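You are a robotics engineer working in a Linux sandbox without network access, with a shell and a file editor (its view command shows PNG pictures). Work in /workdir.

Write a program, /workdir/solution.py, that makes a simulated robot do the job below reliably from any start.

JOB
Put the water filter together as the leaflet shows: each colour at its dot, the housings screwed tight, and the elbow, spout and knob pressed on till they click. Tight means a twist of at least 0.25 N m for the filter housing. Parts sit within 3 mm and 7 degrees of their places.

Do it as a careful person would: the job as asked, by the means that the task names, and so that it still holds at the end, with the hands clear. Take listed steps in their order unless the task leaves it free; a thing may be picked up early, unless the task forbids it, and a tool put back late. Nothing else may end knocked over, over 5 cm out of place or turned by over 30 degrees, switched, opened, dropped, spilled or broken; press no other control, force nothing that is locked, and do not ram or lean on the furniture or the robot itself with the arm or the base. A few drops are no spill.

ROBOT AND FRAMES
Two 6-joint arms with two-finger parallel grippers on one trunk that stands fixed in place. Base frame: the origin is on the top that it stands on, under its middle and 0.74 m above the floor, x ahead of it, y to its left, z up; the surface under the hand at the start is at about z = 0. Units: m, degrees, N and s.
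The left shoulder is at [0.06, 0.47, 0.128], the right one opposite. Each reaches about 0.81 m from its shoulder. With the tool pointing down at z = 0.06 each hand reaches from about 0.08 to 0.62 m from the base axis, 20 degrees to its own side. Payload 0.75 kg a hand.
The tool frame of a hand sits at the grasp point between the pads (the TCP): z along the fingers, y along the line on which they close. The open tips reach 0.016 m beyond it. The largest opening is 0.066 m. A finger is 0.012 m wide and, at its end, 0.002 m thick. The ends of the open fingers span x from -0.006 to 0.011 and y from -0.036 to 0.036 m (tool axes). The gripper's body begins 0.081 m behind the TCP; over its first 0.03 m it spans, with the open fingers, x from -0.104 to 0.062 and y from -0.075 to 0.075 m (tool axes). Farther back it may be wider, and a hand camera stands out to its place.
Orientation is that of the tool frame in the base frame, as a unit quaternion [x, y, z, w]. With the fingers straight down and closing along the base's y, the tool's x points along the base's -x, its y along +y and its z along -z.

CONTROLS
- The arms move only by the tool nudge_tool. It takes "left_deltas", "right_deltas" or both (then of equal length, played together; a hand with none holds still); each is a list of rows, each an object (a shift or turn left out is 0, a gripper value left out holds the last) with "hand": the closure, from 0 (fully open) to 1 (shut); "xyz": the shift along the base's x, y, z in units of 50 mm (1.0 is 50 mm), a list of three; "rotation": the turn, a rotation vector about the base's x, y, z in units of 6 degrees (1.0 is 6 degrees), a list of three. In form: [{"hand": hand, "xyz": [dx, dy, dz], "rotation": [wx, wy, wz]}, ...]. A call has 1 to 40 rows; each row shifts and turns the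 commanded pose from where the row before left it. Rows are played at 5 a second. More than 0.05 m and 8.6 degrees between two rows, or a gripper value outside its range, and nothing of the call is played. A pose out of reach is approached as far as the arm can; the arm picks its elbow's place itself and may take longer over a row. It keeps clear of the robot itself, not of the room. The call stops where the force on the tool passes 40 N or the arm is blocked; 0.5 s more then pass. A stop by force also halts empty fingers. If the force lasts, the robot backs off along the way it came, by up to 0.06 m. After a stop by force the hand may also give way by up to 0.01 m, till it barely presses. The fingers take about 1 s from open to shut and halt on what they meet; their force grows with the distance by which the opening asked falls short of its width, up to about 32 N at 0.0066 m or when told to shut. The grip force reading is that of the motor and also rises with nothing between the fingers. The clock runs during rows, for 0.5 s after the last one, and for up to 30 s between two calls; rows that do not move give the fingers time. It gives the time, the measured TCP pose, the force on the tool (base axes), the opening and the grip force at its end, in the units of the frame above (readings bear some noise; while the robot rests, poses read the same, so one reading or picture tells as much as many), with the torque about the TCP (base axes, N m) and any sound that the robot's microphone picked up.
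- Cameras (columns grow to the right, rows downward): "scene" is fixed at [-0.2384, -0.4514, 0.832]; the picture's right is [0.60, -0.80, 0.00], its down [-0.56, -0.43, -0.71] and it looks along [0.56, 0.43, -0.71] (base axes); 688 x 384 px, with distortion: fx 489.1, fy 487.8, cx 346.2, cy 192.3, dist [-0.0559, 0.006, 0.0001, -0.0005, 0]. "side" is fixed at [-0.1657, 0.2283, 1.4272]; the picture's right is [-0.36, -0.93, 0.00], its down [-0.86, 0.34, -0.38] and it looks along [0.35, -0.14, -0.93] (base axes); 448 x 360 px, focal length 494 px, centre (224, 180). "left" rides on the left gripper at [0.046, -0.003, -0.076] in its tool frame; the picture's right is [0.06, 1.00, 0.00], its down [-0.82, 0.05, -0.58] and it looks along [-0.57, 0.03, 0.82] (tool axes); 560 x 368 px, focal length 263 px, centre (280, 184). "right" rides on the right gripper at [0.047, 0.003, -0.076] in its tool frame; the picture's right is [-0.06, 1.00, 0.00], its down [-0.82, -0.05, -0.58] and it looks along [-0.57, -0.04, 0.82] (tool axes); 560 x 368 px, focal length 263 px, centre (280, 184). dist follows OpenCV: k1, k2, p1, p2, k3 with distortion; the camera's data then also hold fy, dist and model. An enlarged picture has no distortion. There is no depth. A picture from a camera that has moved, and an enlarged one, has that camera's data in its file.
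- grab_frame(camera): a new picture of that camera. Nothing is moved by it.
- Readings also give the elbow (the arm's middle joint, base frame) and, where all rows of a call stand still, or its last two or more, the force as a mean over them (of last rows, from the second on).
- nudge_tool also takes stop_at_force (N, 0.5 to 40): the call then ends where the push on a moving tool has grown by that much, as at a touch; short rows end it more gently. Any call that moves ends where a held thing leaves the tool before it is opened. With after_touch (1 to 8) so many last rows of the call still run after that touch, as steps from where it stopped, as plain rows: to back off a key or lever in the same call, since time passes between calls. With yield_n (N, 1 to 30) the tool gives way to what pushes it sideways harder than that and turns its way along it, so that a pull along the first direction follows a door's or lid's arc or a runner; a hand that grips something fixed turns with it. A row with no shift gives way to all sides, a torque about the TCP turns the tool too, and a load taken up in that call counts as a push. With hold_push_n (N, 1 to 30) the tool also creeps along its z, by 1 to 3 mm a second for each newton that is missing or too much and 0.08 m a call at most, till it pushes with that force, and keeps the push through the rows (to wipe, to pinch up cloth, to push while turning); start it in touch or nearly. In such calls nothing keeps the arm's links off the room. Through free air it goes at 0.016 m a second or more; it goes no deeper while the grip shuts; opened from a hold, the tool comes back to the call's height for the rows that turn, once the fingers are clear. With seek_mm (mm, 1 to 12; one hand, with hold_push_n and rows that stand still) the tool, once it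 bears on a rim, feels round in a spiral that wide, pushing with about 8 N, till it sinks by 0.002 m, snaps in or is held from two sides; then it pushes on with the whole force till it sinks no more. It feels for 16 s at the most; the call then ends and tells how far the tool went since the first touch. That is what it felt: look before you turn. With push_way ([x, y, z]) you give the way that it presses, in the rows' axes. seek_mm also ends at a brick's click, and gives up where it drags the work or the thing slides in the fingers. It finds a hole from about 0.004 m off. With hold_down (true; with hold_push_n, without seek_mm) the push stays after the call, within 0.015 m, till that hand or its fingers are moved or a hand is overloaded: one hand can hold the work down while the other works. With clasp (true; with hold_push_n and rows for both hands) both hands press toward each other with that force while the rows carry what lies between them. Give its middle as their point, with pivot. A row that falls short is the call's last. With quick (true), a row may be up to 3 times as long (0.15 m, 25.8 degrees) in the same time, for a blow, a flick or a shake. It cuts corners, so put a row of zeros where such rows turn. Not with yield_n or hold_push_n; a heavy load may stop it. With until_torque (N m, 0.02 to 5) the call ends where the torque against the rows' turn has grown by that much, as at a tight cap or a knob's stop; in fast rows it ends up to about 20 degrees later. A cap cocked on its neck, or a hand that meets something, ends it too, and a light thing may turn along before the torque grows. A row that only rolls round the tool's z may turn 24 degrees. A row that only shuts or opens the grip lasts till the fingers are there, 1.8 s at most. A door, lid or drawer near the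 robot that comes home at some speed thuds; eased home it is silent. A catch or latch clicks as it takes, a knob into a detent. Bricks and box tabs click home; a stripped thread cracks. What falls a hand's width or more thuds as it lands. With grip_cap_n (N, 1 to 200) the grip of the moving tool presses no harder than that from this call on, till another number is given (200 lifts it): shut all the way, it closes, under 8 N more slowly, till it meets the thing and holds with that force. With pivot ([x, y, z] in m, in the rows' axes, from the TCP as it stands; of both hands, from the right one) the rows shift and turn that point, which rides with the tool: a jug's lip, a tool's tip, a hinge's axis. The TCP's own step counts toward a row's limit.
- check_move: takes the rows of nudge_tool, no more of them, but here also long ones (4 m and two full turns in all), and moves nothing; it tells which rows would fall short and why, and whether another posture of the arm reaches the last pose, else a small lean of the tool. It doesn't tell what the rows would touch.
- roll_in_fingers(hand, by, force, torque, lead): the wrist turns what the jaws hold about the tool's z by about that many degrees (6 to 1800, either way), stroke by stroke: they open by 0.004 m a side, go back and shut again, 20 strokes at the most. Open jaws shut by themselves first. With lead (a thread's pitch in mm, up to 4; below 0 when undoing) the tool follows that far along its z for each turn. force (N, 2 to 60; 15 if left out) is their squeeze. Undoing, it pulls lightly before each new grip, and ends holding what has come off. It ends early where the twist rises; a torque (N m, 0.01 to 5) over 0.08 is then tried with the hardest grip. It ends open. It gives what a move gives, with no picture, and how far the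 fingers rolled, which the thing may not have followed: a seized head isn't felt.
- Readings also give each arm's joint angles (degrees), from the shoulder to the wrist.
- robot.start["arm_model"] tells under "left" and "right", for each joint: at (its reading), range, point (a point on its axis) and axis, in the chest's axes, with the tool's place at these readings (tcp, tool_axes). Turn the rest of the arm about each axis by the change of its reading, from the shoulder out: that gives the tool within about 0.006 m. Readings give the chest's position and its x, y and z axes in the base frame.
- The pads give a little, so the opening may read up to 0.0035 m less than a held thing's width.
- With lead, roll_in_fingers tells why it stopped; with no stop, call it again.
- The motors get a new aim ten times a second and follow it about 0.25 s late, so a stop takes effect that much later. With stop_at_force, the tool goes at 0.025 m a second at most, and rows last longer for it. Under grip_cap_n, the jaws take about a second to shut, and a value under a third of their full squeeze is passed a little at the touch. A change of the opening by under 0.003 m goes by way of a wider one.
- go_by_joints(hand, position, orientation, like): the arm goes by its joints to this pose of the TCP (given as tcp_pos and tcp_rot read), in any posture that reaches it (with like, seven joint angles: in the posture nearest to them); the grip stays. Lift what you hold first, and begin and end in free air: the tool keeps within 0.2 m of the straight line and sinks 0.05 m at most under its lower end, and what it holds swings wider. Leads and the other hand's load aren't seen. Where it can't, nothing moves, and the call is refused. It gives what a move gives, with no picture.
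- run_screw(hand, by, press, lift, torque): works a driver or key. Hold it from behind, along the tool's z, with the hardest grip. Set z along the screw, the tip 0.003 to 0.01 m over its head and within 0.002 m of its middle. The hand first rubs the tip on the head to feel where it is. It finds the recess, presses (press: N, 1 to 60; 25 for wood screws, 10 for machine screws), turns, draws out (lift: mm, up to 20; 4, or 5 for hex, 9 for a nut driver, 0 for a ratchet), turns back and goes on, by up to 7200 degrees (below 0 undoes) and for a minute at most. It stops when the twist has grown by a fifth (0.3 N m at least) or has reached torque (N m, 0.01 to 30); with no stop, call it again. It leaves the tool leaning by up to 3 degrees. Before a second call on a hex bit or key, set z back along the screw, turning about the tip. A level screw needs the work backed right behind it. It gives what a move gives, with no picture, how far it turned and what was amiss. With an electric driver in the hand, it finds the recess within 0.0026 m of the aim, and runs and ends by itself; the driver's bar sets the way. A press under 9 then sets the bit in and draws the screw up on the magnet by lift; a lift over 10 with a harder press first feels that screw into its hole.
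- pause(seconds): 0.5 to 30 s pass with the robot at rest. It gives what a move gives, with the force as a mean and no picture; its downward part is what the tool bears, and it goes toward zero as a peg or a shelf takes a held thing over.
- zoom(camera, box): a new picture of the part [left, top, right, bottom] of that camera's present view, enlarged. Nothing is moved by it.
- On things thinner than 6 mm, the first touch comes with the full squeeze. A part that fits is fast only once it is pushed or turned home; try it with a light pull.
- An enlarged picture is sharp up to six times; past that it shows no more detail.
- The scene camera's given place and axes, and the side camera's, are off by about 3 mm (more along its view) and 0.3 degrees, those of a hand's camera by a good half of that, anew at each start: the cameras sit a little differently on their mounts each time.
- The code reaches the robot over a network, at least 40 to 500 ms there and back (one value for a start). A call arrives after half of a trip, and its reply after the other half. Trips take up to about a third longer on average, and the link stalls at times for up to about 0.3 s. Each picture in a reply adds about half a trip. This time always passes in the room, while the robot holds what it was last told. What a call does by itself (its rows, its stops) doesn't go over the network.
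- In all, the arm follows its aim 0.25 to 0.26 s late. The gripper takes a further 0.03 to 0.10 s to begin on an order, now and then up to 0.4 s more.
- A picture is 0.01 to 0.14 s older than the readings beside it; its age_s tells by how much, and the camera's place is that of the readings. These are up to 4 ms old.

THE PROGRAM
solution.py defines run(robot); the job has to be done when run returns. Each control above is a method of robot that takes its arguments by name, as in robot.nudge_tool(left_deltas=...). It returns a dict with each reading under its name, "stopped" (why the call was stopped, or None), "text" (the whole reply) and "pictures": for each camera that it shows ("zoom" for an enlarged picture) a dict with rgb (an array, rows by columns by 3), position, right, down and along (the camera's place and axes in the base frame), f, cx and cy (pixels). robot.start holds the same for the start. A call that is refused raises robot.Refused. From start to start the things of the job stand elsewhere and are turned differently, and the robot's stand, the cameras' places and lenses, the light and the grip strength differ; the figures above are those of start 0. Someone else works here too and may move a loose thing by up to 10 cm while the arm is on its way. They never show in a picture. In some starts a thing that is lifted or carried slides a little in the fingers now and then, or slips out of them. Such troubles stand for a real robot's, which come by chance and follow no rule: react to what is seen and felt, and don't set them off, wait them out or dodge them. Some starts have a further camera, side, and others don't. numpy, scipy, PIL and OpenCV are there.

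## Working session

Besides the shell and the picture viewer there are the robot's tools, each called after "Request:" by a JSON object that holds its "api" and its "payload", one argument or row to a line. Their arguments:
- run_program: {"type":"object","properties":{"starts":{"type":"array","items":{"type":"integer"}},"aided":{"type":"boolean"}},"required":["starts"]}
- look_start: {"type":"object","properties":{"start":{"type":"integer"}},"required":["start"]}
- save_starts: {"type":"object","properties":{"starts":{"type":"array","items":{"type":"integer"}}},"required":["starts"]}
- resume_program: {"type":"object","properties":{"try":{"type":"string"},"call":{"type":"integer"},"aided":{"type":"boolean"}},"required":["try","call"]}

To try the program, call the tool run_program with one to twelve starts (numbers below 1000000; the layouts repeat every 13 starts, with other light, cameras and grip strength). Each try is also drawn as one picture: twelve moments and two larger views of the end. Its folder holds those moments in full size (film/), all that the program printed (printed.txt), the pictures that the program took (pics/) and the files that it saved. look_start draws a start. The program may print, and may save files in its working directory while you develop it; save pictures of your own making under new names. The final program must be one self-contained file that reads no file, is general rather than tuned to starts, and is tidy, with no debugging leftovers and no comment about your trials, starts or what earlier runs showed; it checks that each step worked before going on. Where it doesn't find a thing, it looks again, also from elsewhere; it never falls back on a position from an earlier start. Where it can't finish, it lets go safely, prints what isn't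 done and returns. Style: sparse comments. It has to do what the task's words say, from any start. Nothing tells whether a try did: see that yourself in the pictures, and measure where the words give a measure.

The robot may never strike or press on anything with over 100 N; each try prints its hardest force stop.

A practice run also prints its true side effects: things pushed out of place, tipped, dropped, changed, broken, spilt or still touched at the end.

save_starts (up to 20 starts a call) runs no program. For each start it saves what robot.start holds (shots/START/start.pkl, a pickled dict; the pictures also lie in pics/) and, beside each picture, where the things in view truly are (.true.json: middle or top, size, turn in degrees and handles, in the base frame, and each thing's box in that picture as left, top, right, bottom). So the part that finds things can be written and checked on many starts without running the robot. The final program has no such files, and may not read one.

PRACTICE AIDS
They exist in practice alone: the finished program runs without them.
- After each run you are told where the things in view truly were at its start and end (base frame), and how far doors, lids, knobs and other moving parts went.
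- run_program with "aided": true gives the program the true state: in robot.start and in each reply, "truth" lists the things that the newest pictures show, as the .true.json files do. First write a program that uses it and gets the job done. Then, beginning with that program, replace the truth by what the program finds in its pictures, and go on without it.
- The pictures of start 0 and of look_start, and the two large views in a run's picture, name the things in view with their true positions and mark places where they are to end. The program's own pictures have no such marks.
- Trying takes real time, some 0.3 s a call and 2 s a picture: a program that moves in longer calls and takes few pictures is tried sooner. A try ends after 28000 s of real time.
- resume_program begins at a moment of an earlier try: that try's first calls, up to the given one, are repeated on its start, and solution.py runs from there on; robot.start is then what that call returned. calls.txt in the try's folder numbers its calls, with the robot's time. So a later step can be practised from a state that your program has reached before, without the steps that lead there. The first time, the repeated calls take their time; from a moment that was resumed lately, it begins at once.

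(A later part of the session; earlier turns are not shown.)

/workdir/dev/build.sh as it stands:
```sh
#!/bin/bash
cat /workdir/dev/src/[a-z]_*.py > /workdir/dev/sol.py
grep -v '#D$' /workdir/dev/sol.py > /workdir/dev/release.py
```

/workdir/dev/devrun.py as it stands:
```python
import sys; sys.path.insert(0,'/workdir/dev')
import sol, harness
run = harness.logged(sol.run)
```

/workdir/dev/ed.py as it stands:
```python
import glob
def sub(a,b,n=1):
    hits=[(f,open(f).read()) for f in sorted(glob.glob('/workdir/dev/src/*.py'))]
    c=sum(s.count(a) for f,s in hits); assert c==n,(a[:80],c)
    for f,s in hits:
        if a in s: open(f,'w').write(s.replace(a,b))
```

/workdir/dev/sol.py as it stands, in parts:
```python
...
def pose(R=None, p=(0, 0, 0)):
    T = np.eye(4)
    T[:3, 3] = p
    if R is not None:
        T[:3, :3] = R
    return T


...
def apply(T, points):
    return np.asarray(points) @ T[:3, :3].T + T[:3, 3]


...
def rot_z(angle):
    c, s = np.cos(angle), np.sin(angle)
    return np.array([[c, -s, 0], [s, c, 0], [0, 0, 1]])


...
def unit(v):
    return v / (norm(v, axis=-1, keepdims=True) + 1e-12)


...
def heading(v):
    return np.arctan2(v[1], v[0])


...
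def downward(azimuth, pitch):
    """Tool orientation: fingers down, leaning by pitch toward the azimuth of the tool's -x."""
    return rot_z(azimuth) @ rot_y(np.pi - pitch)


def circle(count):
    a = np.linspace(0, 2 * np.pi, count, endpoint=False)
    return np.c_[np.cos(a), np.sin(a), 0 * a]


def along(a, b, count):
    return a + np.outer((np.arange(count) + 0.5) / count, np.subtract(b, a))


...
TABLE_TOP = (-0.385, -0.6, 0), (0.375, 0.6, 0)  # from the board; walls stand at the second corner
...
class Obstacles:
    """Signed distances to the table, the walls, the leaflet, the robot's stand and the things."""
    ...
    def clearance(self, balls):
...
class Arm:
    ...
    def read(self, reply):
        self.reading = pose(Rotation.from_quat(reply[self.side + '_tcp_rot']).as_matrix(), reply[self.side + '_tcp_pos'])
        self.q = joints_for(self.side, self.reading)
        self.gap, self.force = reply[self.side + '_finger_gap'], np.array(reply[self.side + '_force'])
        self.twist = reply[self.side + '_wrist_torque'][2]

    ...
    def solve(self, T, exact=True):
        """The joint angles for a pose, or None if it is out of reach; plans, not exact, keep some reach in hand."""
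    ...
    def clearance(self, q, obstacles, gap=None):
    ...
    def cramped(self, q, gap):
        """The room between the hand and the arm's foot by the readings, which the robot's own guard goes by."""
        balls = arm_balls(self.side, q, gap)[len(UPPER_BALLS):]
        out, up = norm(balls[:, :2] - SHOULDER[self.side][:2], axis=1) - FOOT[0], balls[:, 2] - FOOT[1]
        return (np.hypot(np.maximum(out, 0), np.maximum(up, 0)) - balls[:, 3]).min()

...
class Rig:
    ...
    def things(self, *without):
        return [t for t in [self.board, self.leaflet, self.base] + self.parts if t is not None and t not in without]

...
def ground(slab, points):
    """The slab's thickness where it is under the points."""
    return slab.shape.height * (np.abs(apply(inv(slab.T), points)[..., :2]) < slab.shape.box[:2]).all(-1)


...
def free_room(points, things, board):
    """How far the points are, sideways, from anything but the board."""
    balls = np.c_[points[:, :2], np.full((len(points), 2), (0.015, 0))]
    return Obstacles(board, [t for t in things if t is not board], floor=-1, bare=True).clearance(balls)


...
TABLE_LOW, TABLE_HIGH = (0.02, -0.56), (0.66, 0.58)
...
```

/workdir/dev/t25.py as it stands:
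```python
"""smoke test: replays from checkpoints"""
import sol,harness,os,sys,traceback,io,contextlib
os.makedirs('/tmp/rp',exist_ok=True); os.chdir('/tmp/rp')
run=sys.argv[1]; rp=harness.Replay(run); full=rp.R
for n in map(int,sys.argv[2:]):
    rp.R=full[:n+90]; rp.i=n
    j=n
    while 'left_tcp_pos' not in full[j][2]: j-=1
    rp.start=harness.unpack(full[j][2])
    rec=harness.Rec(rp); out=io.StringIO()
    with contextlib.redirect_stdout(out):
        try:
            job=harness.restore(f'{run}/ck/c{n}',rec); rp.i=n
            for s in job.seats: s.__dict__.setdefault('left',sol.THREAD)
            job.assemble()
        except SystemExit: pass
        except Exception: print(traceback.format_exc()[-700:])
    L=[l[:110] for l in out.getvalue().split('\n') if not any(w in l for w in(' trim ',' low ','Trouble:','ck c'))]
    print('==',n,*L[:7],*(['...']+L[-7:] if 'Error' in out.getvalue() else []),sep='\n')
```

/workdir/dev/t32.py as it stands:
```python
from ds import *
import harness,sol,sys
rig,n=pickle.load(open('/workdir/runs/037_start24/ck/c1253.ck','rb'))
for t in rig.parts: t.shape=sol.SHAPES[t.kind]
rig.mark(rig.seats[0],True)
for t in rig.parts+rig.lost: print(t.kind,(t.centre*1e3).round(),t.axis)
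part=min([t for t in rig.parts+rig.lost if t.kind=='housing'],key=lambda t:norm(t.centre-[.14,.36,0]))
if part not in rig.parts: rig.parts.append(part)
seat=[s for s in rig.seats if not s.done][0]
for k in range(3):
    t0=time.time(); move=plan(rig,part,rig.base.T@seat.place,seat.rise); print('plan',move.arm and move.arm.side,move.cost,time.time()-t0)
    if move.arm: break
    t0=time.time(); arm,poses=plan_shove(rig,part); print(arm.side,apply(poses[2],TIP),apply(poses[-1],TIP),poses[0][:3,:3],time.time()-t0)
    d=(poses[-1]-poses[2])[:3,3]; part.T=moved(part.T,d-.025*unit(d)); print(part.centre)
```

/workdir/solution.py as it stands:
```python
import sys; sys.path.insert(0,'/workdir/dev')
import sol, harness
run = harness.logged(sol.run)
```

```bash
cd /workdir/dev; cat > t23.py <<'EOF'
exec(open('t32.py').read().split('for k in range')[0].replace("for t in rig.parts+rig.lost: print(t.kind,(t.centre*1e3).round(),t.axis)",""))
others, skin = rig.things(rig.board, part), apply(part.T, part.shape.hull)
obstacles, itself = Obstacles(rig.board, others), Obstacles(rig.board, [part], bare=True)
shifts = np.vstack([length * circle(4) @ rot_z(heading(part.axis)).T for length in (0.05, 0.08, 0.11)])
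print(rig.board.T[:3,3],[a.held for a in rig.arms.values()])
for shift in shifts:
    track = skin + np.multiply.outer(np.linspace(0, 1, 5), shift)[:, None]
    gaps = [free_room(points, others, rig.board).min() for points in track]
    print(shift,np.array(gaps)*1e3,(track[-1, :, :2] < np.add(TABLE_LOW, 0.04)).any(),(track[..., 2] - ground(rig.board, track)).min())
    behind = part.centre + unit(shift) * (((skin - part.centre) @ unit(shift)).min() - 0.025)
    behind[2] = skin[:, 2].min() + max(0.8 * min(part.shape.radius, part.shape.height / 2), 4 * MM)
    points = np.vstack([behind + UP * 0.07, behind + UP * 0.03, along(behind, behind + shift + 0.015 * unit(shift), 5)])
    res=[]
    for pitch, arm, yaw in itertools.product(np.array([0, 15, -15, 30, -30, 45, -45]) * DEG, rig.arms.values(), TWISTS[::2]):
        R = downward(yaw, pitch)
        path = [arm.solve(pose(R, point - R @ TIP), exact=False) for point in points]
        if all(q is not None for q in path):
            r=(np.abs(np.diff(path, axis=0)).max()/DEG,min(arm.clearance(q, itself, 0) for q in path[:3])*1e3,min(arm.clearance(q, obstacles, 0) for q in path)*1e3,min(arm.cramped(q, 0) for q in path)*1e3)
            res.append((min(r[1:]),pitch/DEG,yaw/DEG,*r))
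    print(len(res),np.array(sorted(res)[-2:]).round())
EOF
python t23.py
```

```text
[ 0.361  0.017 -0.   ] [None, None]
[0.043 0.026 0.   ] [ -4.19  -12.47  -17.838 -17.836 -17.813] False -0.015909674949130172
60 [[-25.  30.  30.  10.  10. -25.   5.]
 [-24. -45. 300.   8.   8. -24.  25.]]
[-0.026  0.043  0.   ] [ -4.19  -16.358 -28.43  -40.356 -52.053] True -0.0040368438274212375
66 [[-24.  30. 210.   9.  12. -24.  -1.]
 [-24.  45. 210.   8.   9. -24.   1.]]
[-0.043 -0.026  0.   ] [ -4.19  -12.623 -17.821 -17.849 -17.872] True -0.0040368438274212375
58 [[-18.  45. 210.   9.  14. -18.  12.]
 [-18. -45. 330.   8.  14. -18.  25.]]
[ 0.026 -0.043  0.   ] [-4.19  -0.183 -0.163 -0.166 -0.147] False -0.0040368438274212375
56 [[-32. -45. 330.  10. -32. -32.  -4.]
 [-32. -45. 300.  10. -32. -32.  -4.]]
[0.068 0.042 0.   ] [ -4.19  -17.847 -17.832 -10.647  -7.148] False -0.015909674949130172
58 [[-25. -30. 300.   9.   5. -25.  25.]
 [-25. -45. 300.   8.   5. -25.  25.]]
[-0.042  0.068  0.   ] [ -4.19  -23.615 -42.718 -61.139 -67.   ] True -0.0040368438274212375
59 [[-24. -30.   0.   9.  11. -24.  -9.]
 [-24.  30. 180.   9.  11. -24.  -9.]]
[-0.068 -0.042  0.   ] [ -4.19  -17.812 -17.853 -17.266  -4.847] True -0.0040368438274212375
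56 [[-25. -45. 300.   8.   4. -25.  25.]
 [-25. -30. 330.   9.   9. -25.  23.]]
[ 0.042 -0.068  0.   ] [-4.19  -0.18  -0.174  7.365 26.939] False -0.015909674949130172
58 [[-32. -45. 330.  10. -32. -32.  -4.]
 [-32. -45. 300.  10. -32. -32.  -4.]]
[0.094 0.058 0.   ] [ -4.19  -17.833 -15.623  -4.648  16.962] False -0.015909674949130172
53 [[-25. -30. 210.  10.   8. -25.  -5.]
 [-25.  30.  30.  10.   8. -25.  -5.]]
[-0.058  0.094  0.   ] [ -4.19  -30.829 -56.634 -67.    -67.   ] True -0.0040368438274212375
52 [[-43. -45.   0.   8.   9. -43. -14.]
 [-43. -45. 300.   8.   9. -43.  -9.]]
[-0.094 -0.058  0.   ] [ -4.19  -17.826 -17.882  -5.355   8.128] True -0.0040368438274212375
54 [[-24. -30. 330.   9.   6. -24.  23.]
 [-22. -45. 330.   8.   9. -22.  23.]]
[ 0.058 -0.094  0.   ] [-4.19  -0.17   2.563 29.407 56.679] False -0.015933793184668133
58 [[-32. -45. 330.  10. -32. -32.  -4.]
 [-32. -45. 300.  10. -32. -32.  -4.]]
```

```bash
cd /workdir/dev; sed -i 's/for t in rig.parts+rig.lost if t.kind/for t in rig.parts if t.kind/' t32.py; cat > e.py <<'EOF'
from ed import sub
sub("off_table = (track[-1, :, :2] < np.add(TABLE_LOW, 0.04)).any()","off_table = (track[-1] < apply(rig.board.T, TABLE_TOP[0]) + [0.02, 0.02, -1]).any()")
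EOF
python e.py; ./build.sh; python t23.py | cut -c1-150; python t32.py | tail -12
```

```text
[ 0.361  0.017 -0.   ] [None, None]
[0.042 0.026 0.   ] [-4.324 -6.361 -6.954 -6.942 -5.973] False -0.014858174099853114
60 [[ 15.  45.  60.   9.  15.  15.  26.]
 [ 15. -45. 270.   8.  15.  15.  26.]]
[-0.026  0.042  0.   ] [ -4.324 -16.482 -28.54  -40.449 -52.119] True -0.0030820621742915465
66 [[ 10. -45. 240.   8.  15.  10.  19.]
 [ 10.  45. 180.   8.  15.  10.  15.]]
[-0.042 -0.026  0.   ] [-4.324 -4.598 -6.49  -6.931 -6.95 ] True -0.0030820621742915465
59 [[ 12. -30. 330.   9.  12.  15.  25.]
 [ 14. -30.   0.   9.  14.  15.  22.]]
[ 0.026 -0.042  0.   ] [-4.324  7.903 20.182 32.498 44.843] False -0.0030820621742915465
57 [[-32. -30. 300.  11. -32. -32.  -9.]
 [-32. -45. 300.  10. -32. -32.  -4.]]
[0.068 0.042 0.   ] [-4.324 -6.893 -6.865 -4.166  2.001] False -0.01375548655697598
58 [[ 12.  45.  60.   9.  12.  14.  20.]
 [ 12. -45. 270.   8.  12.  15.  26.]]
[-0.042  0.068  0.   ] [ -4.324 -23.732 -42.806 -61.176 -67.   ] True -0.0030820621742915465
59 [[-17. -45.   0.   8.  12. -17.  -4.]
 [-17. -45. 300.   8.  12. -17.  -2.]]
[-0.068 -0.042  0.   ] [-4.324 -5.904 -6.843 -6.621 -3.199] True -0.0030820621742915465
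56 [[  9. -30. 330.   9.   9.  16.  23.]
 [ 10. -30.   0.   9.  11.  10.  16.]]
[ 0.042 -0.068  0.   ] [-4.324 15.265 34.965 54.735 74.554] False -0.014858174099853114
58 [[-32. -30. 300.  11. -32. -32.  -8.]
 [-32. -45. 300.  10. -32. -32.  -4.]]
[0.093 0.058 0.   ] [-4.324 -6.896 -5.181  2.992 16.598] False -0.014858174099853114
53 [[  8. -30. 240.   9.   8.   8.  13.]
 [  9. -45. 270.   8.   9.  15.  26.]]
[-0.058  0.093  0.   ] [ -4.324 -30.936 -56.688 -67.    -67.   ] True -0.0030820621742915465
52 [[-44. -45.   0.   8.   9. -44. -14.]
 [-44. -45. 300.   8.   9. -44.  -9.]]
[-0.093 -0.058  0.   ] [-4.324 -6.695 -6.903 -2.524  8.102] True -0.0030820621742915465
54 [[  8. -45. 330.   8.   9.   8.  23.]
 [  9. -45.   0.   8.   9.   9.  19.]]
[ 0.058 -0.093  0.   ] [ -4.324  22.642  49.787  77.035 104.345] False -0.014900635631212127
58 [[-32. -30. 300.  11. -32. -32.  -5.]
 [-32. -45. 300.  10. -32. -32.  -4.]]
housing [138. 362.  23.] [0.85  0.526 0.001]
plan None inf 0.43517613410949707
left [0.189 0.394 0.019] [0.124 0.354 0.019] [[-0.483  0.866 -0.129]
 [ 0.837  0.5    0.224]
 [ 0.259  0.    -0.966]] 0.20983314514160156
[0.095 0.335 0.024]
plan None inf 0.39502596855163574
left [0.148 0.368 0.019] [0.104 0.341 0.019] [[-0.837  0.5   -0.224]
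 [ 0.483  0.866  0.129]
 [ 0.259  0.    -0.966]] 0.43201112747192383
[0.072 0.321 0.024]
plan left 7.273166226928801 7.896261215209961
```

```bash
cd /workdir/dev; grep -n "shadowy" src/*.py | head; (python t25.py 037_start24 784 1253; python t25.py 037_start17 466) 2>&1 | cut -c1-140
```

```text
src/d_view.py:44:        self.hidden, self.maps, self.shadowy = np.zeros(rgb.shape[:2], np.uint8), {}, False
src/d_view.py:170:        self.gain, self.shades, self.shaded = 1.0, (-0.6, 0.35), len(self) > 7 and (view.shadowy or np.median(depth) < 0.17)
src/h_survey.py:63:    def gather(self, views, area=(TABLE_LOW, TABLE_HIGH), doubts=1, shadowy=False):
src/h_survey.py:67:            view.shadowy = shadowy
src/h_survey.py:73:            found = [t for t in found if self.doubts(t) <= doubts and t.score > t.shape.least + 0.1 * shadowy]
src/h_survey.py:139:                for shadowy in (False, True):
src/h_survey.py:140:                    self.gather(views, edges, 9, shadowy)
==
784
795@1127[1] base 0.75 1.93 [0.,-0.1,-0.3] [0.403,0.015,-1.571]
796@1127[2] seated housing 0.06 [2.7,1.,0.] [1.,-3.6,0.]
797@1130 ASTRAY [255.5,210.7,-77.4] [-4.3,7.6,-47.6] [-2.9,4.1,-2.2]
799@1130 ASTRAY [255.5,210.7,-77.4] [-4.3,7.6,-47.6] [-2.9,4.1,-2.2]
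800@1130 TROUBLE the left arm falls short [401.9,133.9,248.8,66.] [372.3,-464.2,287.9,66.]
803@1130 ASTRAY [6.3,-67.9,1.4] [1.4,-0.3,8.1] [-2.9,4.1,-2.2]
805@1130 ASTRAY [6.3,-67.9,1.4] [1.4,-0.3,8.1] [-2.9,4.1,-2.2]
==
1253

==
466
```

```bash
cd /workdir/dev; cat t4.py; time python t24.py "(0,5,12)"
```

```text
from ds import *
import sys,os
WANT={'housing':3,'cap':3,'mineral cartridge':1,'washer':3,'flow limiter':1,'check valve':1,'carbon cartridge':1,'seal':3,'knob':1,'sediment cartridge':1,'elbow':1,'spout':1}
only=sys.argv[2].split(',') if len(sys.argv)>2 else None
for s in eval(sys.argv[1]):
    rig,views=dataset(s); t0=time.time(); tr=truth(s)
    if only: views=[v for v in views if v.camera in only]
    for v in views: v.maps={}; v.hide_balls(STAND); v.balance(rig.things())
    fit(rig.board,views,[rig.base,rig.leaflet],0.008,LEVEL,doubt=0.002)
    out=[]
    for k,n in WANT.items():
        f=find_parts(k,n,views,rig.things(),[],(TABLE_LOW,TABLE_HIGH),bool(int(os.environ.get("ASTRAY",0)))); rig.parts+=f
        for t in f:
            c=[x for x in tr if k in x['name'] and norm(np.array(x['centre'])-t.centre)<.03]
            tilt=round(angle_between(t.axis,UP)/DEG)
            if c:
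                e=norm(np.array(c[0]['centre'])-t.centre)*1e3; bad=e>8 or abs(min(tilt,180-tilt)-min(c[0]['tilt'],180-c[0]['tilt']))>8 or t.score<.33
                out.append(f"{k[:4]}:{t.score:.2f}"+(f"!e{e:.0f},t{tilt}/{c[0]['tilt']}" if bad else ''))
            else: out.append(f"{k[:4]}:{t.score:.2f}?"+(f't{tilt}' if tilt>2 else ''))
        if len(f)<n: out.append(f'MISSING-{k}')
    print(s,rig.board.T[:2,3],round(time.time()-t0),'s',*out,flush=True)
    for v in views: v.maps={}
    pickle.dump((rig,views),open(f'/tmp/found{s}.pkl','wb'))
0 20 s se:l0/0 se:l8/8 se:l30/30>r0/0 wa:l0/0 wa:l8/8 wa:l34/8>r0/0 se:l1/0 ca:l10/10 mi:l29/29 ca:l22/10 ca:r22/22 ca:r15/15 ho:r29/29 ho:r8/8>l8/8 ho:r15/15 fl:r22/22>l0/0 ch:r0/0 el:r46/44>l8/8 sp:r15/15 kn:l26/8
5 26 s se:l0/0 se:l8/8 se:l6/20>r0/0 wa:l0/0 wa:l8/8 wa:l0/0>r0/0 se:l0/0 ca:l15/15 mi:l29/29 ca:l8/8 ca:r22/22 ca:r22/8 ho:r29/29 ho:r46/44>l8/8 ho:r15/15>r46/44>r15/15 fl:l37/52>l0/0 ch:l22/22 el:r0/0>l8/8 sp:r15/15 kn:l8/8
12 30 s se:r22/22 se:l8/8 se:l12/8 wa:l0/0>r0/0 wa:l8/8 wa:l20/20>l0/0 se:l29/29 ca:l15/15 mi:l0/0 ca:r0/0 ca:r0/0 ca:r6/15 ho:r0/0 ho:r46/44>r0/0 ho:r30/30>r54/36>l8/8 fl:l0/0>r0/0 ch:l0/0 el:r15/15 sp:r0/0>r29/29 kn:r8/8
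real	1m15.898s
user	1m15.683s
sys	0m0.164s
```

```bash
cd /workdir; cmp solution.py dev/devrun.py && python -c "
import sys; sys.path.insert(0,'dev'); import sol, release; print('ok')"; df -h /workdir | tail -1; du -sh runs
```

```text
ok
/dev/vda        252G   11G   71G  14% /
8.5G	runs
```

Request:
{"api": "run_program", "payload": {
  "starts": [26,27,28,29,30,31,32,33,34,35,36,37]
}}

```text
start 26: the program ran to its end; ended at 1796 s after 1278 calls; force stops 0; side effects: none; picture: runs/039_start26/film.png
truly, at the start (base frame, m): filter base middle [0.405, 0.015, 0.043], turned -90.0 degrees; housing seal middle [0.377, 0.299, 0.015], turned 159.0 degrees; cartridge washer middle [0.335, 0.467, 0.003], turned 40.0 degrees; sediment cartridge middle [0.512, 0.298, 0.043], turned -130.0 degrees; cartridge cap middle [0.211, 0.018, 0.016], turned 12.0 degrees; housing seal middle [0.292, 0.196, 0.015], turned -166.0 degrees; cartridge washer middle [0.525, 0.459, 0.003], turned -66.0 degrees; carbon cartridge middle [0.176, 0.379, 0.031], turned 154.0 degrees; cartridge cap middle [0.288, -0.26, 0.018], turned -107.0 degrees; housing seal middle [0.192, 0.489, 0.003], turned -14.0 degrees; cartridge washer middle [0.211, 0.216, 0.012], turned -1.0 degrees; mineral cartridge middle [0.419, 0.209, 0.043], turned 82.0 degrees; cartridge cap middle [0.432, -0.336, 0.018], turned -39.0 degrees; flow limiter middle [0.441, -0.141, 0.021], turned 100.0 degrees; check valve middle [0.312, -0.049, 0.021], turned -138.0 degrees; filter housing middle [0.367, -0.219, 0.057], turned 108.0 degrees
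truly, at the end (base frame, m): filter base middle [0.407, 0.015, 0.043], turned -91.0 degrees; housing seal middle [0.437, 0.014, 0.04], turned 144.0 degrees; cartridge washer middle [0.437, 0.015, 0.054], turned -38.0 degrees; sediment cartridge middle [0.438, 0.1, 0.088], turned -160.0 degrees; cartridge cap middle [0.438, 0.099, 0.118], turned -111.0 degrees; housing seal middle [0.438, 0.1, 0.04], turned -168.0 degrees; cartridge washer middle [0.439, 0.099, 0.054], turned -111.0 degrees; carbon cartridge middle [0.437, 0.015, 0.088], turned -41.0 degrees; cartridge cap middle [0.435, -0.07, 0.118], turned -17.0 degrees; housing seal middle [0.436, -0.07, 0.04], turned 145.0 degrees; cartridge washer middle [0.436, -0.071, 0.054], turned 85.0 degrees; mineral cartridge middle [0.436, -0.07, 0.088], turned 96.0 degrees; cartridge cap middle [0.436, 0.014, 0.118], turned -41.0 degrees; filter housing middle [0.439, 0.1, 0.087], turned 144.0 degrees; filter housing middle [0.437, 0.015, 0.087], turned -99.0 degrees; filter housing middle [0.436, -0.07, 0.087], turned -160.0 degrees
None cpu 139

start 27: the program ran to its end; ended at 1535 s after 1068 calls; force stops 0; side effects: none; picture: runs/039_start27/film.png
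truly, at the start (base frame, m): filter base middle [0.405, 0.015, 0.043], turned -90.0 degrees; housing seal middle [0.157, 0.114, 0.003], turned 165.0 degrees; cartridge washer middle [0.493, 0.211, 0.015], turned 81.0 degrees; sediment cartridge middle [0.502, 0.307, 0.043], turned -86.0 degrees; cartridge cap middle [0.122, -0.162, 0.006], turned 111.0 degrees; housing seal middle [0.261, 0.208, 0.015], turned -64.0 degrees; cartridge washer middle [0.416, 0.292, 0.015], turned -12.0 degrees; carbon cartridge middle [0.43, 0.396, 0.043], turned -85.0 degrees; cartridge cap middle [0.346, -0.473, 0.006], turned 174.0 degrees; housing seal middle [0.274, 0.11, 0.015], turned -153.0 degrees; cartridge washer middle [0.102, 0.226, 0.003], turned 176.0 degrees; mineral cartridge middle [0.17, 0.209, 0.031], turned -23.0 degrees; cartridge cap middle [0.529, -0.349, 0.013], turned 129.0 degrees; flow limiter middle [0.202, -0.027, 0.009], turned -26.0 degrees; check valve middle [0.235, -0.239, 0.021], turned -54.0 degrees; filter housing middle [0.45, -0.175, 0.057], turned -90.0 degrees
truly, at the end (base frame, m): filter base middle [0.405, 0.016, 0.043], turned -90.0 degrees; housing seal middle [0.436, -0.068, 0.04], turned 135.0 degrees; cartridge washer middle [0.435, 0.016, 0.054], turned 65.0 degrees; sediment cartridge middle [0.435, 0.102, 0.088], turned -116.0 degrees; cartridge cap middle [0.435, 0.102, 0.118], turned 171.0 degrees; housing seal middle [0.436, 0.016, 0.04], turned -63.0 degrees; cartridge washer middle [0.435, 0.101, 0.054], turned -30.0 degrees; carbon cartridge middle [0.435, 0.016, 0.088], turned -115.0 degrees; cartridge cap middle [0.437, -0.069, 0.118], turned -125.0 degrees; housing seal middle [0.435, 0.101, 0.04], turned -139.0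 degrees; cartridge washer middle [0.436, -0.069, 0.054], turned 129.0 degrees; mineral cartridge middle [0.436, -0.069, 0.088], turned -68.0 degrees; cartridge cap middle [0.435, 0.017, 0.118], turned -170.0 degrees; filter housing middle [0.435, 0.017, 0.087], turned -95.0 degrees; filter housing middle [0.435, 0.102, 0.087], turned -22.0 degrees; filter housing middle [0.436, -0.068, 0.087], turned -73.0 degrees
None cpu 86

start 28: the program ran to its end; ended at 1311 s after 1064 calls; force stops 0; side effects: none; picture: runs/039_start28/film.png
truly, at the start (base frame, m): filter base middle [0.388, 0.036, 0.043], turned -95.0 degrees; housing seal middle [0.413, 0.385, 0.015], turned -175.0 degrees; cartridge washer middle [0.083, 0.054, 0.003], turned 156.0 degrees; sediment cartridge middle [0.382, 0.221, 0.043], turned 101.0 degrees; cartridge cap middle [0.149, -0.063, 0.013], turned -21.0 degrees; housing seal middle [0.04, 0.314, 0.003], turned 167.0 degrees; cartridge washer middle [0.274, 0.145, 0.015], turned 22.0 degrees; carbon cartridge middle [0.463, 0.318, 0.043], turned 96.0 degrees; cartridge cap middle [0.232, -0.441, 0.006], turned -150.0 degrees; housing seal middle [0.201, 0.278, 0.015], turned 4.0 degrees; cartridge washer middle [0.209, 0.36, 0.015], turned 121.0 degrees; mineral cartridge middle [0.258, 0.442, 0.031], turned 89.0 degrees; cartridge cap middle [0.159, -0.337, 0.015], turned -155.0 degrees; flow limiter middle [0.277, -0.071, 0.021], turned -144.0 degrees; filter housing middle [0.264, -0.186, 0.057], turned 18.0 degrees; filter housing middle [0.419, -0.245, 0.057], turned 4.0 degrees
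truly, at the end (base frame, m): filter base middle [0.387, 0.036, 0.043], turned -95.0 degrees; housing seal middle [0.425, 0.118, 0.04], turned 179.0 degrees; cartridge washer middle [0.409, -0.051, 0.054], turned 165.0 degrees; sediment cartridge middle [0.425, 0.118, 0.088], turned 96.0 degrees; cartridge cap middle [0.425, 0.117, 0.118], turned 102.0 degrees; housing seal middle [0.41, -0.052, 0.04], turned -3.0 degrees; cartridge washer middle [0.425, 0.117, 0.054], turned 31.0 degrees; carbon cartridge middle [0.417, 0.033, 0.088], turned 55.0 degrees; cartridge cap middle [0.417, 0.034, 0.118], turned 129.0 degrees; housing seal middle [0.418, 0.033, 0.04], turned -1.0 degrees; cartridge washer middle [0.418, 0.033, 0.054], turned 163.0 degrees; mineral cartridge middle [0.409, -0.051, 0.088], turned 48.0 degrees; cartridge cap middle [0.409, -0.051, 0.118], turned 52.0 degrees; filter housing middle [0.425, 0.118, 0.087], turned 55.0 degrees; filter housing middle [0.417, 0.033, 0.087], turned 52.0 degrees; filter housing middle [0.409, -0.052, 0.087], turned 101.0 degrees
None cpu 91

start 29: the program ran to its end; ended at 1806 s after 1205 calls; force stops 0; side effects: none; picture: runs/039_start29/film.png
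truly, at the start (base frame, m): filter base middle [0.405, 0.015, 0.043], turned -90.0 degrees; housing seal middle [0.249, 0.204, 0.015], turned 147.0 degrees; cartridge washer middle [0.335, 0.492, 0.003], turned 30.0 degrees; sediment cartridge middle [0.249, 0.299, 0.043], turned -38.0 degrees; cartridge cap middle [0.23, -0.167, 0.018], turned -179.0 degrees; housing seal middle [0.2, 0.11, 0.01], turned -152.0 degrees; cartridge washer middle [0.339, 0.271, 0.015], turned -102.0 degrees; carbon cartridge middle [0.495, 0.473, 0.018], turned -180.0 degrees; cartridge cap middle [0.562, -0.43, 0.006], turned -150.0 degrees; housing seal middle [0.194, 0.379, 0.009], turned 49.0 degrees; cartridge washer middle [0.571, 0.282, 0.003], turned -88.0 degrees; mineral cartridge middle [0.541, 0.366, 0.031], turned -170.0 degrees; cartridge cap middle [0.275, -0.383, 0.018], turned 150.0 degrees; flow limiter middle [0.499, 0.232, 0.021], turned -5.0 degrees; check valve middle [0.231, -0.289, 0.021], turned 53.0 degrees; filter housing middle [0.45, -0.175, 0.057], turned -90.0 degrees
truly, at the end (base frame, m): filter base middle [0.407, 0.016, 0.043], turned -89.0 degrees; housing seal middle [0.435, 0.101, 0.04], turned 148.0 degrees; cartridge washer middle [0.435, 0.101, 0.054], turned -10.0 degrees; sediment cartridge middle [0.435, 0.101, 0.088], turned -47.0 degrees; cartridge cap middle [0.435, 0.102, 0.118], turned -148.0 degrees; housing seal middle [0.437, 0.016, 0.04], turned 166.0 degrees; cartridge washer middle [0.436, 0.016, 0.054], turned -86.0 degrees; carbon cartridge middle [0.436, 0.016, 0.088], turned -31.0 degrees; cartridge cap middle [0.437, 0.016, 0.118], turned -99.0 degrees; housing seal middle [0.439, -0.068, 0.04], turned 75.0 degrees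; cartridge washer middle [0.439, -0.069, 0.054], turned -145.0 degrees; mineral cartridge middle [0.439, -0.069, 0.088], turned 112.0 degrees; cartridge cap middle [0.439, -0.069, 0.118], turned -180.0 degrees; filter housing middle [0.437, 0.016, 0.087], turned -68.0 degrees; filter housing middle [0.435, 0.101, 0.087], turned -25.0 degrees; filter housing middle [0.439, -0.069, 0.087], turned -62.0 degrees
None cpu 98

start 30: the program ran to its end; ended at 1529 s after 1155 calls; force stops 0; side effects: none; picture: runs/039_start30/film.png
truly, at the start (base frame, m): filter base middle [0.355, 0.015, 0.043], turned -90.0 degrees; housing seal middle [0.157, 0.081, 0.012], turned -7.0 degrees; cartridge washer middle [0.39, 0.285, 0.015], turned 82.0 degrees; sediment cartridge middle [0.338, 0.348, 0.043], turned 134.0 degrees; cartridge cap middle [0.151, -0.345, 0.013], turned 169.0 degrees; housing seal middle [0.156, 0.297, 0.011], turned 43.0 degrees; cartridge washer middle [0.545, 0.262, 0.003], turned -139.0 degrees; carbon cartridge middle [0.109, 0.16, 0.018], turned -89.0 degrees; cartridge cap middle [0.159, -0.084, 0.015], turned 177.0 degrees; housing seal middle [0.251, 0.434, 0.01], turned 3.0 degrees; cartridge washer middle [0.316, 0.425, 0.01], turned 147.0 degrees; mineral cartridge middle [0.476, 0.468, 0.018], turned -12.0 degrees; cartridge cap middle [0.576, -0.27, 0.006], turned -87.0 degrees; flow limiter middle [0.243, -0.014, 0.021], turned -16.0 degrees; check valve middle [0.289, 0.22, 0.021], turned -49.0 degrees; filter housing middle [0.4, -0.175, 0.057], turned -90.0 degrees
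truly, at the end (base frame, m): filter base middle [0.358, 0.015, 0.043], turned -89.0 degrees; housing seal middle [0.389, 0.016, 0.04], turned 139.0 degrees; cartridge washer middle [0.386, 0.1, 0.054], turned 53.0 degrees; sediment cartridge middle [0.386, 0.1, 0.088], turned 121.0 degrees; cartridge cap middle [0.39, -0.069, 0.118], turned 87.0 degrees; housing seal middle [0.39, -0.069, 0.04], turned 175.0 degrees; cartridge washer middle [0.389, -0.069, 0.054], turned -7.0 degrees; carbon cartridge middle [0.388, 0.016, 0.088], turned 59.0 degrees; cartridge cap middle [0.385, 0.101, 0.118], turned -58.0 degrees; housing seal middle [0.386, 0.101, 0.04], turned -138.0 degrees; cartridge washer middle [0.388, 0.016, 0.054], turned -14.0 degrees; mineral cartridge middle [0.39, -0.07, 0.088], turned -98.0 degrees; cartridge cap middle [0.388, 0.016, 0.118], turned -175.0 degrees; filter housing middle [0.388, 0.016, 0.087], turned -81.0 degrees; filter housing middle [0.386, 0.101, 0.087], turned -149.0 degrees; filter housing middle [0.39, -0.069, 0.087], turned -133.0 degrees
None cpu 100

start 31: the program ran to its end; ended at 1703 s after 1158 calls; force stops 0; side effects: none; picture: runs/039_start31/film.png
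truly, at the start (base frame, m): filter base middle [0.405, 0.015, 0.043], turned -90.0 degrees; housing seal middle [0.421, 0.411, 0.015], turned -74.0 degrees; cartridge washer middle [0.27, 0.14, 0.015], turned -25.0 degrees; sediment cartridge middle [0.46, 0.32, 0.043], turned -90.0 degrees; cartridge cap middle [0.17, -0.09, 0.006], turned -130.0 degrees; housing seal middle [0.194, 0.37, 0.009], turned -3.0 degrees; cartridge washer middle [0.263, 0.225, 0.015], turned -105.0 degrees; carbon cartridge middle [0.437, 0.22, 0.043], turned -116.0 degrees; cartridge cap middle [0.21, -0.197, 0.016], turned -42.0 degrees; housing seal middle [0.286, 0.466, 0.003], turned 117.0 degrees; cartridge washer middle [0.51, 0.285, 0.015], turned -70.0 degrees; mineral cartridge middle [0.532, 0.424, 0.031], turned -26.0 degrees; cartridge cap middle [0.389, -0.471, 0.006], turned 51.0 degrees; flow limiter middle [0.197, 0.232, 0.007], turned 90.0 degrees; check valve middle [0.197, 0.186, 0.009], turned 81.0 degrees; filter housing middle [0.437, -0.178, 0.057], turned 5.0 degrees
truly, at the end (base frame, m): filter base middle [0.409, 0.014, 0.043], turned -95.0 degrees; housing seal middle [0.446, 0.097, 0.04], turned -106.0 degrees; cartridge washer middle [0.446, 0.097, 0.054], turned -15.0 degrees; sediment cartridge middle [0.446, 0.097, 0.088], turned -126.0 degrees; cartridge cap middle [0.446, 0.097, 0.118], turned -107.0 degrees; housing seal middle [0.432, -0.073, 0.04], turned 1.0 degrees; cartridge washer middle [0.439, 0.012, 0.054], turned -111.0 degrees; carbon cartridge middle [0.439, 0.012, 0.088], turned -137.0 degrees; cartridge cap middle [0.432, -0.073, 0.118], turned 164.0 degrees; housing seal middle [0.439, 0.012, 0.04], turned 51.0 degrees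; cartridge washer middle [0.432, -0.073, 0.054], turned 179.0 degrees; mineral cartridge middle [0.432, -0.073, 0.088], turned -122.0 degrees; filter housing middle [0.439, 0.012, 0.087], turned 39.0 degrees; filter housing middle [0.432, -0.073, 0.087], turned 10.0 degrees; filter housing middle [0.446, 0.097, 0.087], turned 89.0 degrees; inlet elbow middle [0.375, 0.128, 0.057], turned -95.0 degrees
None cpu 91

start 32: the program ran to its end; ended at 1594 s after 1105 calls; force stops 0; side effects: none; picture: runs/039_start32/film.png
truly, at the start (base frame, m): filter base middle [0.355, 0.015, 0.043], turned -90.0 degrees; housing seal middle [0.1, 0.147, 0.003], turned 152.0 degrees; cartridge washer middle [0.183, 0.469, 0.003], turned -44.0 degrees; sediment cartridge middle [0.12, 0.349, 0.031], turned -134.0 degrees; cartridge cap middle [0.311, -0.234, 0.018], turned -139.0 degrees; housing seal middle [0.218, 0.024, 0.015], turned -7.0 degrees; cartridge washer middle [0.396, 0.299, 0.015], turned -117.0 degrees; carbon cartridge middle [0.515, 0.45, 0.018], turned 123.0 degrees; cartridge cap middle [0.215, -0.192, 0.018], turned -19.0 degrees; housing seal middle [0.244, 0.307, 0.015], turned -2.0 degrees; cartridge washer middle [0.249, 0.472, 0.003], turned -129.0 degrees; mineral cartridge middle [0.496, 0.343, 0.031], turned -83.0 degrees; cartridge cap middle [0.068, -0.273, 0.006], turned 134.0 degrees; flow limiter middle [0.257, 0.082, 0.021], turned -59.0 degrees; check valve middle [0.455, -0.076, 0.021], turned -92.0 degrees; filter housing middle [0.4, -0.175, 0.057], turned -90.0 degrees
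truly, at the end (base frame, m): filter base middle [0.355, 0.018, 0.043], turned -89.0 degrees; housing seal middle [0.385, 0.019, 0.04], turned 169.0 degrees; cartridge washer middle [0.387, -0.067, 0.054], turned -174.0 degrees; sediment cartridge middle [0.383, 0.103, 0.088], turned -43.0 degrees; cartridge cap middle [0.385, 0.02, 0.118], turned -118.0 degrees; housing seal middle [0.383, 0.104, 0.04], turned 25.0 degrees; cartridge washer middle [0.383, 0.103, 0.054], turned -131.0 degrees; carbon cartridge middle [0.385, 0.019, 0.088], turned -163.0 degrees; cartridge cap middle [0.382, 0.103, 0.118], turned 45.0 degrees; housing seal middle [0.387, -0.066, 0.04], turned -75.0 degrees; cartridge washer middle [0.384, 0.018, 0.054], turned 139.0 degrees; mineral cartridge middle [0.387, -0.066, 0.088], turned -140.0 degrees; cartridge cap middle [0.387, -0.066, 0.118], turned 76.0 degrees; filter housing middle [0.385, 0.018, 0.087], turned -82.0 degrees; filter housing middle [0.383, 0.103, 0.087], turned -35.0 degrees; filter housing middle [0.387, -0.067, 0.087], turned -104.0 degrees
None cpu 107

start 33: the program ran to its end; ended at 1522 s after 1185 calls; force stops 1, the hardest at 49 N; side effects: none; picture: runs/039_start33/film.png
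truly, at the start (base frame, m): filter base middle [0.384, 0.12, 0.043], turned -99.0 degrees; cartridge washer middle [0.157, -0.106, 0.003], turned 145.0 degrees; sediment cartridge middle [0.461, 0.374, 0.043], turned -176.0 degrees; cartridge cap middle [0.249, 0.069, 0.018], turned 160.0 degrees; housing seal middle [0.318, 0.469, 0.003], turned -10.0 degrees; cartridge washer middle [0.208, 0.407, 0.011], turned 40.0 degrees; carbon cartridge middle [0.491, 0.464, 0.031], turned -53.0 degrees; cartridge cap middle [0.374, -0.416, 0.006], turned 16.0 degrees; housing seal middle [0.52, 0.298, 0.013], turned 175.0 degrees; cartridge washer middle [0.607, 0.324, 0.003], turned 88.0 degrees; mineral cartridge middle [0.236, 0.329, 0.043], turned -33.0 degrees; cartridge cap middle [0.269, -0.238, 0.018], turned -107.0 degrees; flow limiter middle [0.311, 0.376, 0.021], turned 152.0 degrees; check valve middle [0.158, -0.224, 0.007], turned -56.0 degrees; filter housing middle [0.476, -0.175, 0.057], turned 93.0 degrees; filter housing middle [0.396, -0.241, 0.057], turned -77.0 degrees
truly, at the end (base frame, m): filter base middle [0.386, 0.122, 0.043], turned -100.0 degrees; housing seal middle [0.431, 0.201, 0.04], turned 15.0 degrees; cartridge washer middle [0.416, 0.117, 0.054], turned -164.0 degrees; sediment cartridge middle [0.431, 0.2, 0.088], turned 121.0 degrees; cartridge cap middle [0.43, 0.201, 0.118], turned 180.0 degrees; housing seal middle [0.415, 0.116, 0.04], turned -52.0 degrees; cartridge washer middle [0.401, 0.033, 0.054], turned -108.0 degrees; carbon cartridge middle [0.416, 0.117, 0.088], turned -93.0 degrees; housing seal middle [0.401, 0.032, 0.04], turned 135.0 degrees; cartridge washer middle [0.431, 0.2, 0.054], turned -10.0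 degrees; mineral cartridge middle [0.401, 0.033, 0.088], turned 1.0 degrees; cartridge cap middle [0.401, 0.034, 0.118], turned 1.0 degrees; flow limiter middle [0.362, 0.228, 0.054], turned 111.0 degrees; check valve middle [0.327, 0.03, 0.054], turned -154.0 degrees; filter housing middle [0.416, 0.116, 0.087], turned 167.0 degrees; filter housing middle [0.401, 0.033, 0.087], turned -81.0 degrees
None cpu 103

start 34: the program ran to its end; ended at 1444 s after 1184 calls; force stops 0; side effects: none; picture: runs/039_start34/film.png
truly, at the start (base frame, m): filter base middle [0.405, 0.015, 0.043], turned -90.0 degrees; housing seal middle [0.451, 0.354, 0.015], turned 16.0 degrees; cartridge washer middle [0.508, 0.42, 0.012], turned -165.0 degrees; sediment cartridge middle [0.378, 0.221, 0.043], turned 37.0 degrees; cartridge cap middle [0.241, -0.341, 0.018], turned -149.0 degrees; housing seal middle [0.252, 0.138, 0.015], turned 162.0 degrees; cartridge washer middle [0.149, 0.279, 0.003], turned -12.0 degrees; carbon cartridge middle [0.509, 0.283, 0.043], turned 150.0 degrees; cartridge cap middle [0.377, -0.303, 0.018], turned 123.0 degrees; housing seal middle [0.305, 0.383, 0.015], turned 70.0 degrees; cartridge washer middle [0.341, 0.48, 0.003], turned -92.0 degrees; mineral cartridge middle [0.357, 0.296, 0.043], turned 71.0 degrees; cartridge cap middle [0.521, -0.343, 0.015], turned -32.0 degrees; flow limiter middle [0.266, 0.228, 0.021], turned -75.0 degrees; check valve middle [0.242, -0.059, 0.021], turned -65.0 degrees; filter housing middle [0.45, -0.175, 0.057], turned -90.0 degrees
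truly, at the end (base frame, m): filter base middle [0.406, 0.015, 0.043], turned -90.0 degrees; housing seal middle [0.436, 0.1, 0.04], turned -13.0 degrees; cartridge washer middle [0.436, -0.07, 0.054], turned -18.0 degrees; sediment cartridge middle [0.436, 0.1, 0.088], turned 37.0 degrees; cartridge cap middle [0.436, 0.099, 0.118], turned -88.0 degrees; housing seal middle [0.436, 0.014, 0.04], turned 177.0 degrees; cartridge washer middle [0.436, 0.015, 0.054], turned 95.0 degrees; carbon cartridge middle [0.436, 0.015, 0.088], turned 136.0 degrees; cartridge cap middle [0.435, 0.015, 0.118], turned 111.0 degrees; housing seal middle [0.435, -0.07, 0.04], turned -19.0 degrees; cartridge washer middle [0.436, 0.1, 0.054], turned -138.0 degrees; mineral cartridge middle [0.436, -0.07, 0.088], turned 86.0 degrees; cartridge cap middle [0.435, -0.07, 0.118], turned 19.0 degrees; filter housing middle [0.436, 0.1, 0.087], turned -50.0 degrees; filter housing middle [0.436, 0.015, 0.087], turned -113.0 degrees; filter housing middle [0.436, -0.07, 0.087], turned 2.0 degrees
None cpu 135

start 35: the program ran to its end; ended at 1843 s after 1387 calls; force stops 0; side effects: none; picture: runs/039_start35/film.png
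truly, at the start (base frame, m): filter base middle [0.405, 0.015, 0.043], turned -90.0 degrees; housing seal middle [0.432, 0.275, 0.015], turned 4.0 degrees; cartridge washer middle [0.145, -0.081, 0.003], turned -74.0 degrees; sediment cartridge middle [0.287, 0.31, 0.043], turned -5.0 degrees; cartridge cap middle [0.292, -0.17, 0.018], turned 57.0 degrees; housing seal middle [0.135, 0.047, 0.003], turned 54.0 degrees; cartridge washer middle [0.126, 0.295, 0.003], turned -72.0 degrees; carbon cartridge middle [0.498, 0.213, 0.043], turned -75.0 degrees; cartridge cap middle [0.276, -0.058, 0.018], turned 149.0 degrees; housing seal middle [0.245, 0.455, 0.003], turned -92.0 degrees; cartridge washer middle [0.329, 0.46, 0.003], turned -123.0 degrees; mineral cartridge middle [0.19, 0.331, 0.031], turned 126.0 degrees; cartridge cap middle [0.42, -0.381, 0.018], turned 19.0 degrees; flow limiter middle [0.259, -0.236, 0.021], turned -31.0 degrees; check valve middle [0.198, -0.139, 0.007], turned 90.0 degrees; filter housing middle [0.45, -0.175, 0.057], turned -90.0 degrees
truly, at the end (base frame, m): filter base middle [0.403, 0.019, 0.043], turned -89.0 degrees; housing seal middle [0.431, 0.104, 0.04], turned -25.0 degrees; cartridge washer middle [0.433, 0.019, 0.054], turned -44.0 degrees; sediment cartridge middle [0.431, 0.105, 0.088], turned -20.0 degrees; cartridge cap middle [0.432, 0.019, 0.118], turned 91.0 degrees; housing seal middle [0.433, 0.019, 0.04], turned 101.0 degrees; cartridge washer middle [0.434, -0.066, 0.054], turned -100.0 degrees; carbon cartridge middle [0.432, 0.02, 0.088], turned -89.0 degrees; cartridge cap middle [0.431, 0.104, 0.118], turned 179.0 degrees; housing seal middle [0.434, -0.066, 0.04], turned 133.0 degrees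; cartridge washer middle [0.431, 0.104, 0.054], turned -164.0 degrees; mineral cartridge middle [0.434, -0.066, 0.088], turned 8.0 degrees; cartridge cap middle [0.434, -0.066, 0.118], turned 5.0 degrees; check valve middle [0.361, -0.082, 0.054], turned -40.0 degrees; filter housing middle [0.433, 0.019, 0.087], turned -66.0 degrees; filter housing middle [0.431, 0.104, 0.087], turned -147.0 degrees
None cpu 120

start 36: the program ran to its end; ended at 1491 s after 1098 calls; force stops 0; side effects: none; picture: runs/039_start36/film.png
truly, at the start (base frame, m): filter base middle [0.405, 0.015, 0.043], turned -90.0 degrees; housing seal middle [0.197, 0.149, 0.01], turned 0.0 degrees; cartridge washer middle [0.392, 0.322, 0.015], turned 77.0 degrees; sediment cartridge middle [0.428, 0.457, 0.031], turned 28.0 degrees; cartridge cap middle [0.23, 0.018, 0.018], turned -18.0 degrees; housing seal middle [0.308, 0.32, 0.015], turned -133.0 degrees; cartridge washer middle [0.628, 0.306, 0.003], turned -153.0 degrees; carbon cartridge middle [0.313, 0.451, 0.031], turned 142.0 degrees; cartridge cap middle [0.379, -0.466, 0.006], turned -80.0 degrees; housing seal middle [0.215, 0.404, 0.011], turned -147.0 degrees; cartridge washer middle [0.487, 0.3, 0.015], turned 149.0 degrees; mineral cartridge middle [0.495, 0.221, 0.043], turned 0.0 degrees; cartridge cap middle [0.334, -0.355, 0.018], turned -180.0 degrees; check valve middle [0.349, -0.149, 0.021], turned -119.0 degrees; filter housing middle [0.45, -0.175, 0.057], turned -90.0 degrees; filter housing middle [0.501, -0.265, 0.057], turned -51.0 degrees
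truly, at the end (base frame, m): filter base middle [0.409, 0.017, 0.043], turned -86.0 degrees; housing seal middle [0.439, 0.019, 0.04], turned 132.0 degrees; cartridge washer middle [0.433, 0.104, 0.054], turned 63.0 degrees; sediment cartridge middle [0.433, 0.104, 0.088], turned -15.0 degrees; cartridge cap middle [0.433, 0.104, 0.118], turned 13.0 degrees; housing seal middle [0.434, 0.104, 0.04], turned -144.0 degrees; cartridge washer middle [0.444, -0.066, 0.054], turned 166.0 degrees; carbon cartridge middle [0.438, 0.019, 0.088], turned 100.0 degrees; cartridge cap middle [0.444, -0.066, 0.118], turned -29.0 degrees; housing seal middle [0.444, -0.066, 0.04], turned 57.0 degrees; cartridge washer middle [0.439, 0.019, 0.054], turned 123.0 degrees; mineral cartridge middle [0.444, -0.066, 0.088], turned -43.0 degrees; cartridge cap middle [0.439, 0.019, 0.118], turned 168.0 degrees; filter housing middle [0.439, 0.019, 0.087], turned -108.0 degrees; filter housing middle [0.433, 0.104, 0.087], turned 8.0 degrees; filter housing middle [0.444, -0.066, 0.087], turned 78.0 degrees
None cpu 82

start 37: the program ran to its end; ended at 1462 s after 1172 calls; force stops 0; side effects: none; picture: runs/039_start37/film.png
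truly, at the start (base frame, m): filter base middle [0.405, 0.015, 0.043], turned -90.0 degrees; housing seal middle [0.235, 0.477, 0.003], turned 110.0 degrees; cartridge washer middle [0.216, -0.052, 0.015], turned 151.0 degrees; sediment cartridge middle [0.378, 0.213, 0.043], turned -180.0 degrees; cartridge cap middle [0.352, -0.252, 0.018], turned -58.0 degrees; housing seal middle [0.424, 0.314, 0.015], turned -77.0 degrees; cartridge washer middle [0.504, 0.218, 0.015], turned 175.0 degrees; carbon cartridge middle [0.446, 0.45, 0.031], turned 111.0 degrees; cartridge cap middle [0.442, -0.389, 0.016], turned 60.0 degrees; housing seal middle [0.533, 0.307, 0.01], turned -88.0 degrees; cartridge washer middle [0.129, 0.337, 0.003], turned 137.0 degrees; mineral cartridge middle [0.372, 0.408, 0.043], turned 29.0 degrees; cartridge cap middle [0.336, -0.332, 0.018], turned -102.0 degrees; flow limiter middle [0.194, 0.1, 0.009], turned 110.0 degrees; filter housing middle [0.45, -0.175, 0.057], turned -90.0 degrees; filter housing middle [0.505, -0.251, 0.057], turned 93.0 degrees
truly, at the end (base frame, m): filter base middle [0.404, 0.016, 0.043], turned -88.0 degrees; housing seal middle [0.436, -0.068, 0.04], turned 36.0 degrees; cartridge washer middle [0.434, 0.017, 0.054], turned -179.0 degrees; sediment cartridge middle [0.432, 0.102, 0.088], turned 167.0 degrees; cartridge cap middle [0.433, 0.017, 0.118], turned -131.0 degrees; housing seal middle [0.432, 0.103, 0.04], turned -105.0 degrees; cartridge washer middle [0.432, 0.102, 0.054], turned -152.0 degrees; carbon cartridge middle [0.434, 0.017, 0.088], turned 69.0 degrees; cartridge cap middle [0.436, -0.067, 0.118], turned -166.0 degrees; housing seal middle [0.435, 0.017, 0.04], turned -131.0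 degrees; cartridge washer middle [0.436, -0.068, 0.054], turned -145.0 degrees; mineral cartridge middle [0.436, -0.068, 0.088], turned -60.0 degrees; cartridge cap middle [0.432, 0.102, 0.118], turned -26.0 degrees; filter housing middle [0.432, 0.102, 0.087], turned -48.0 degrees; filter housing middle [0.434, 0.017, 0.087], turned 117.0 degrees; filter housing middle [0.436, -0.068, 0.087], turned 30.0 degrees
None cpu 87
```

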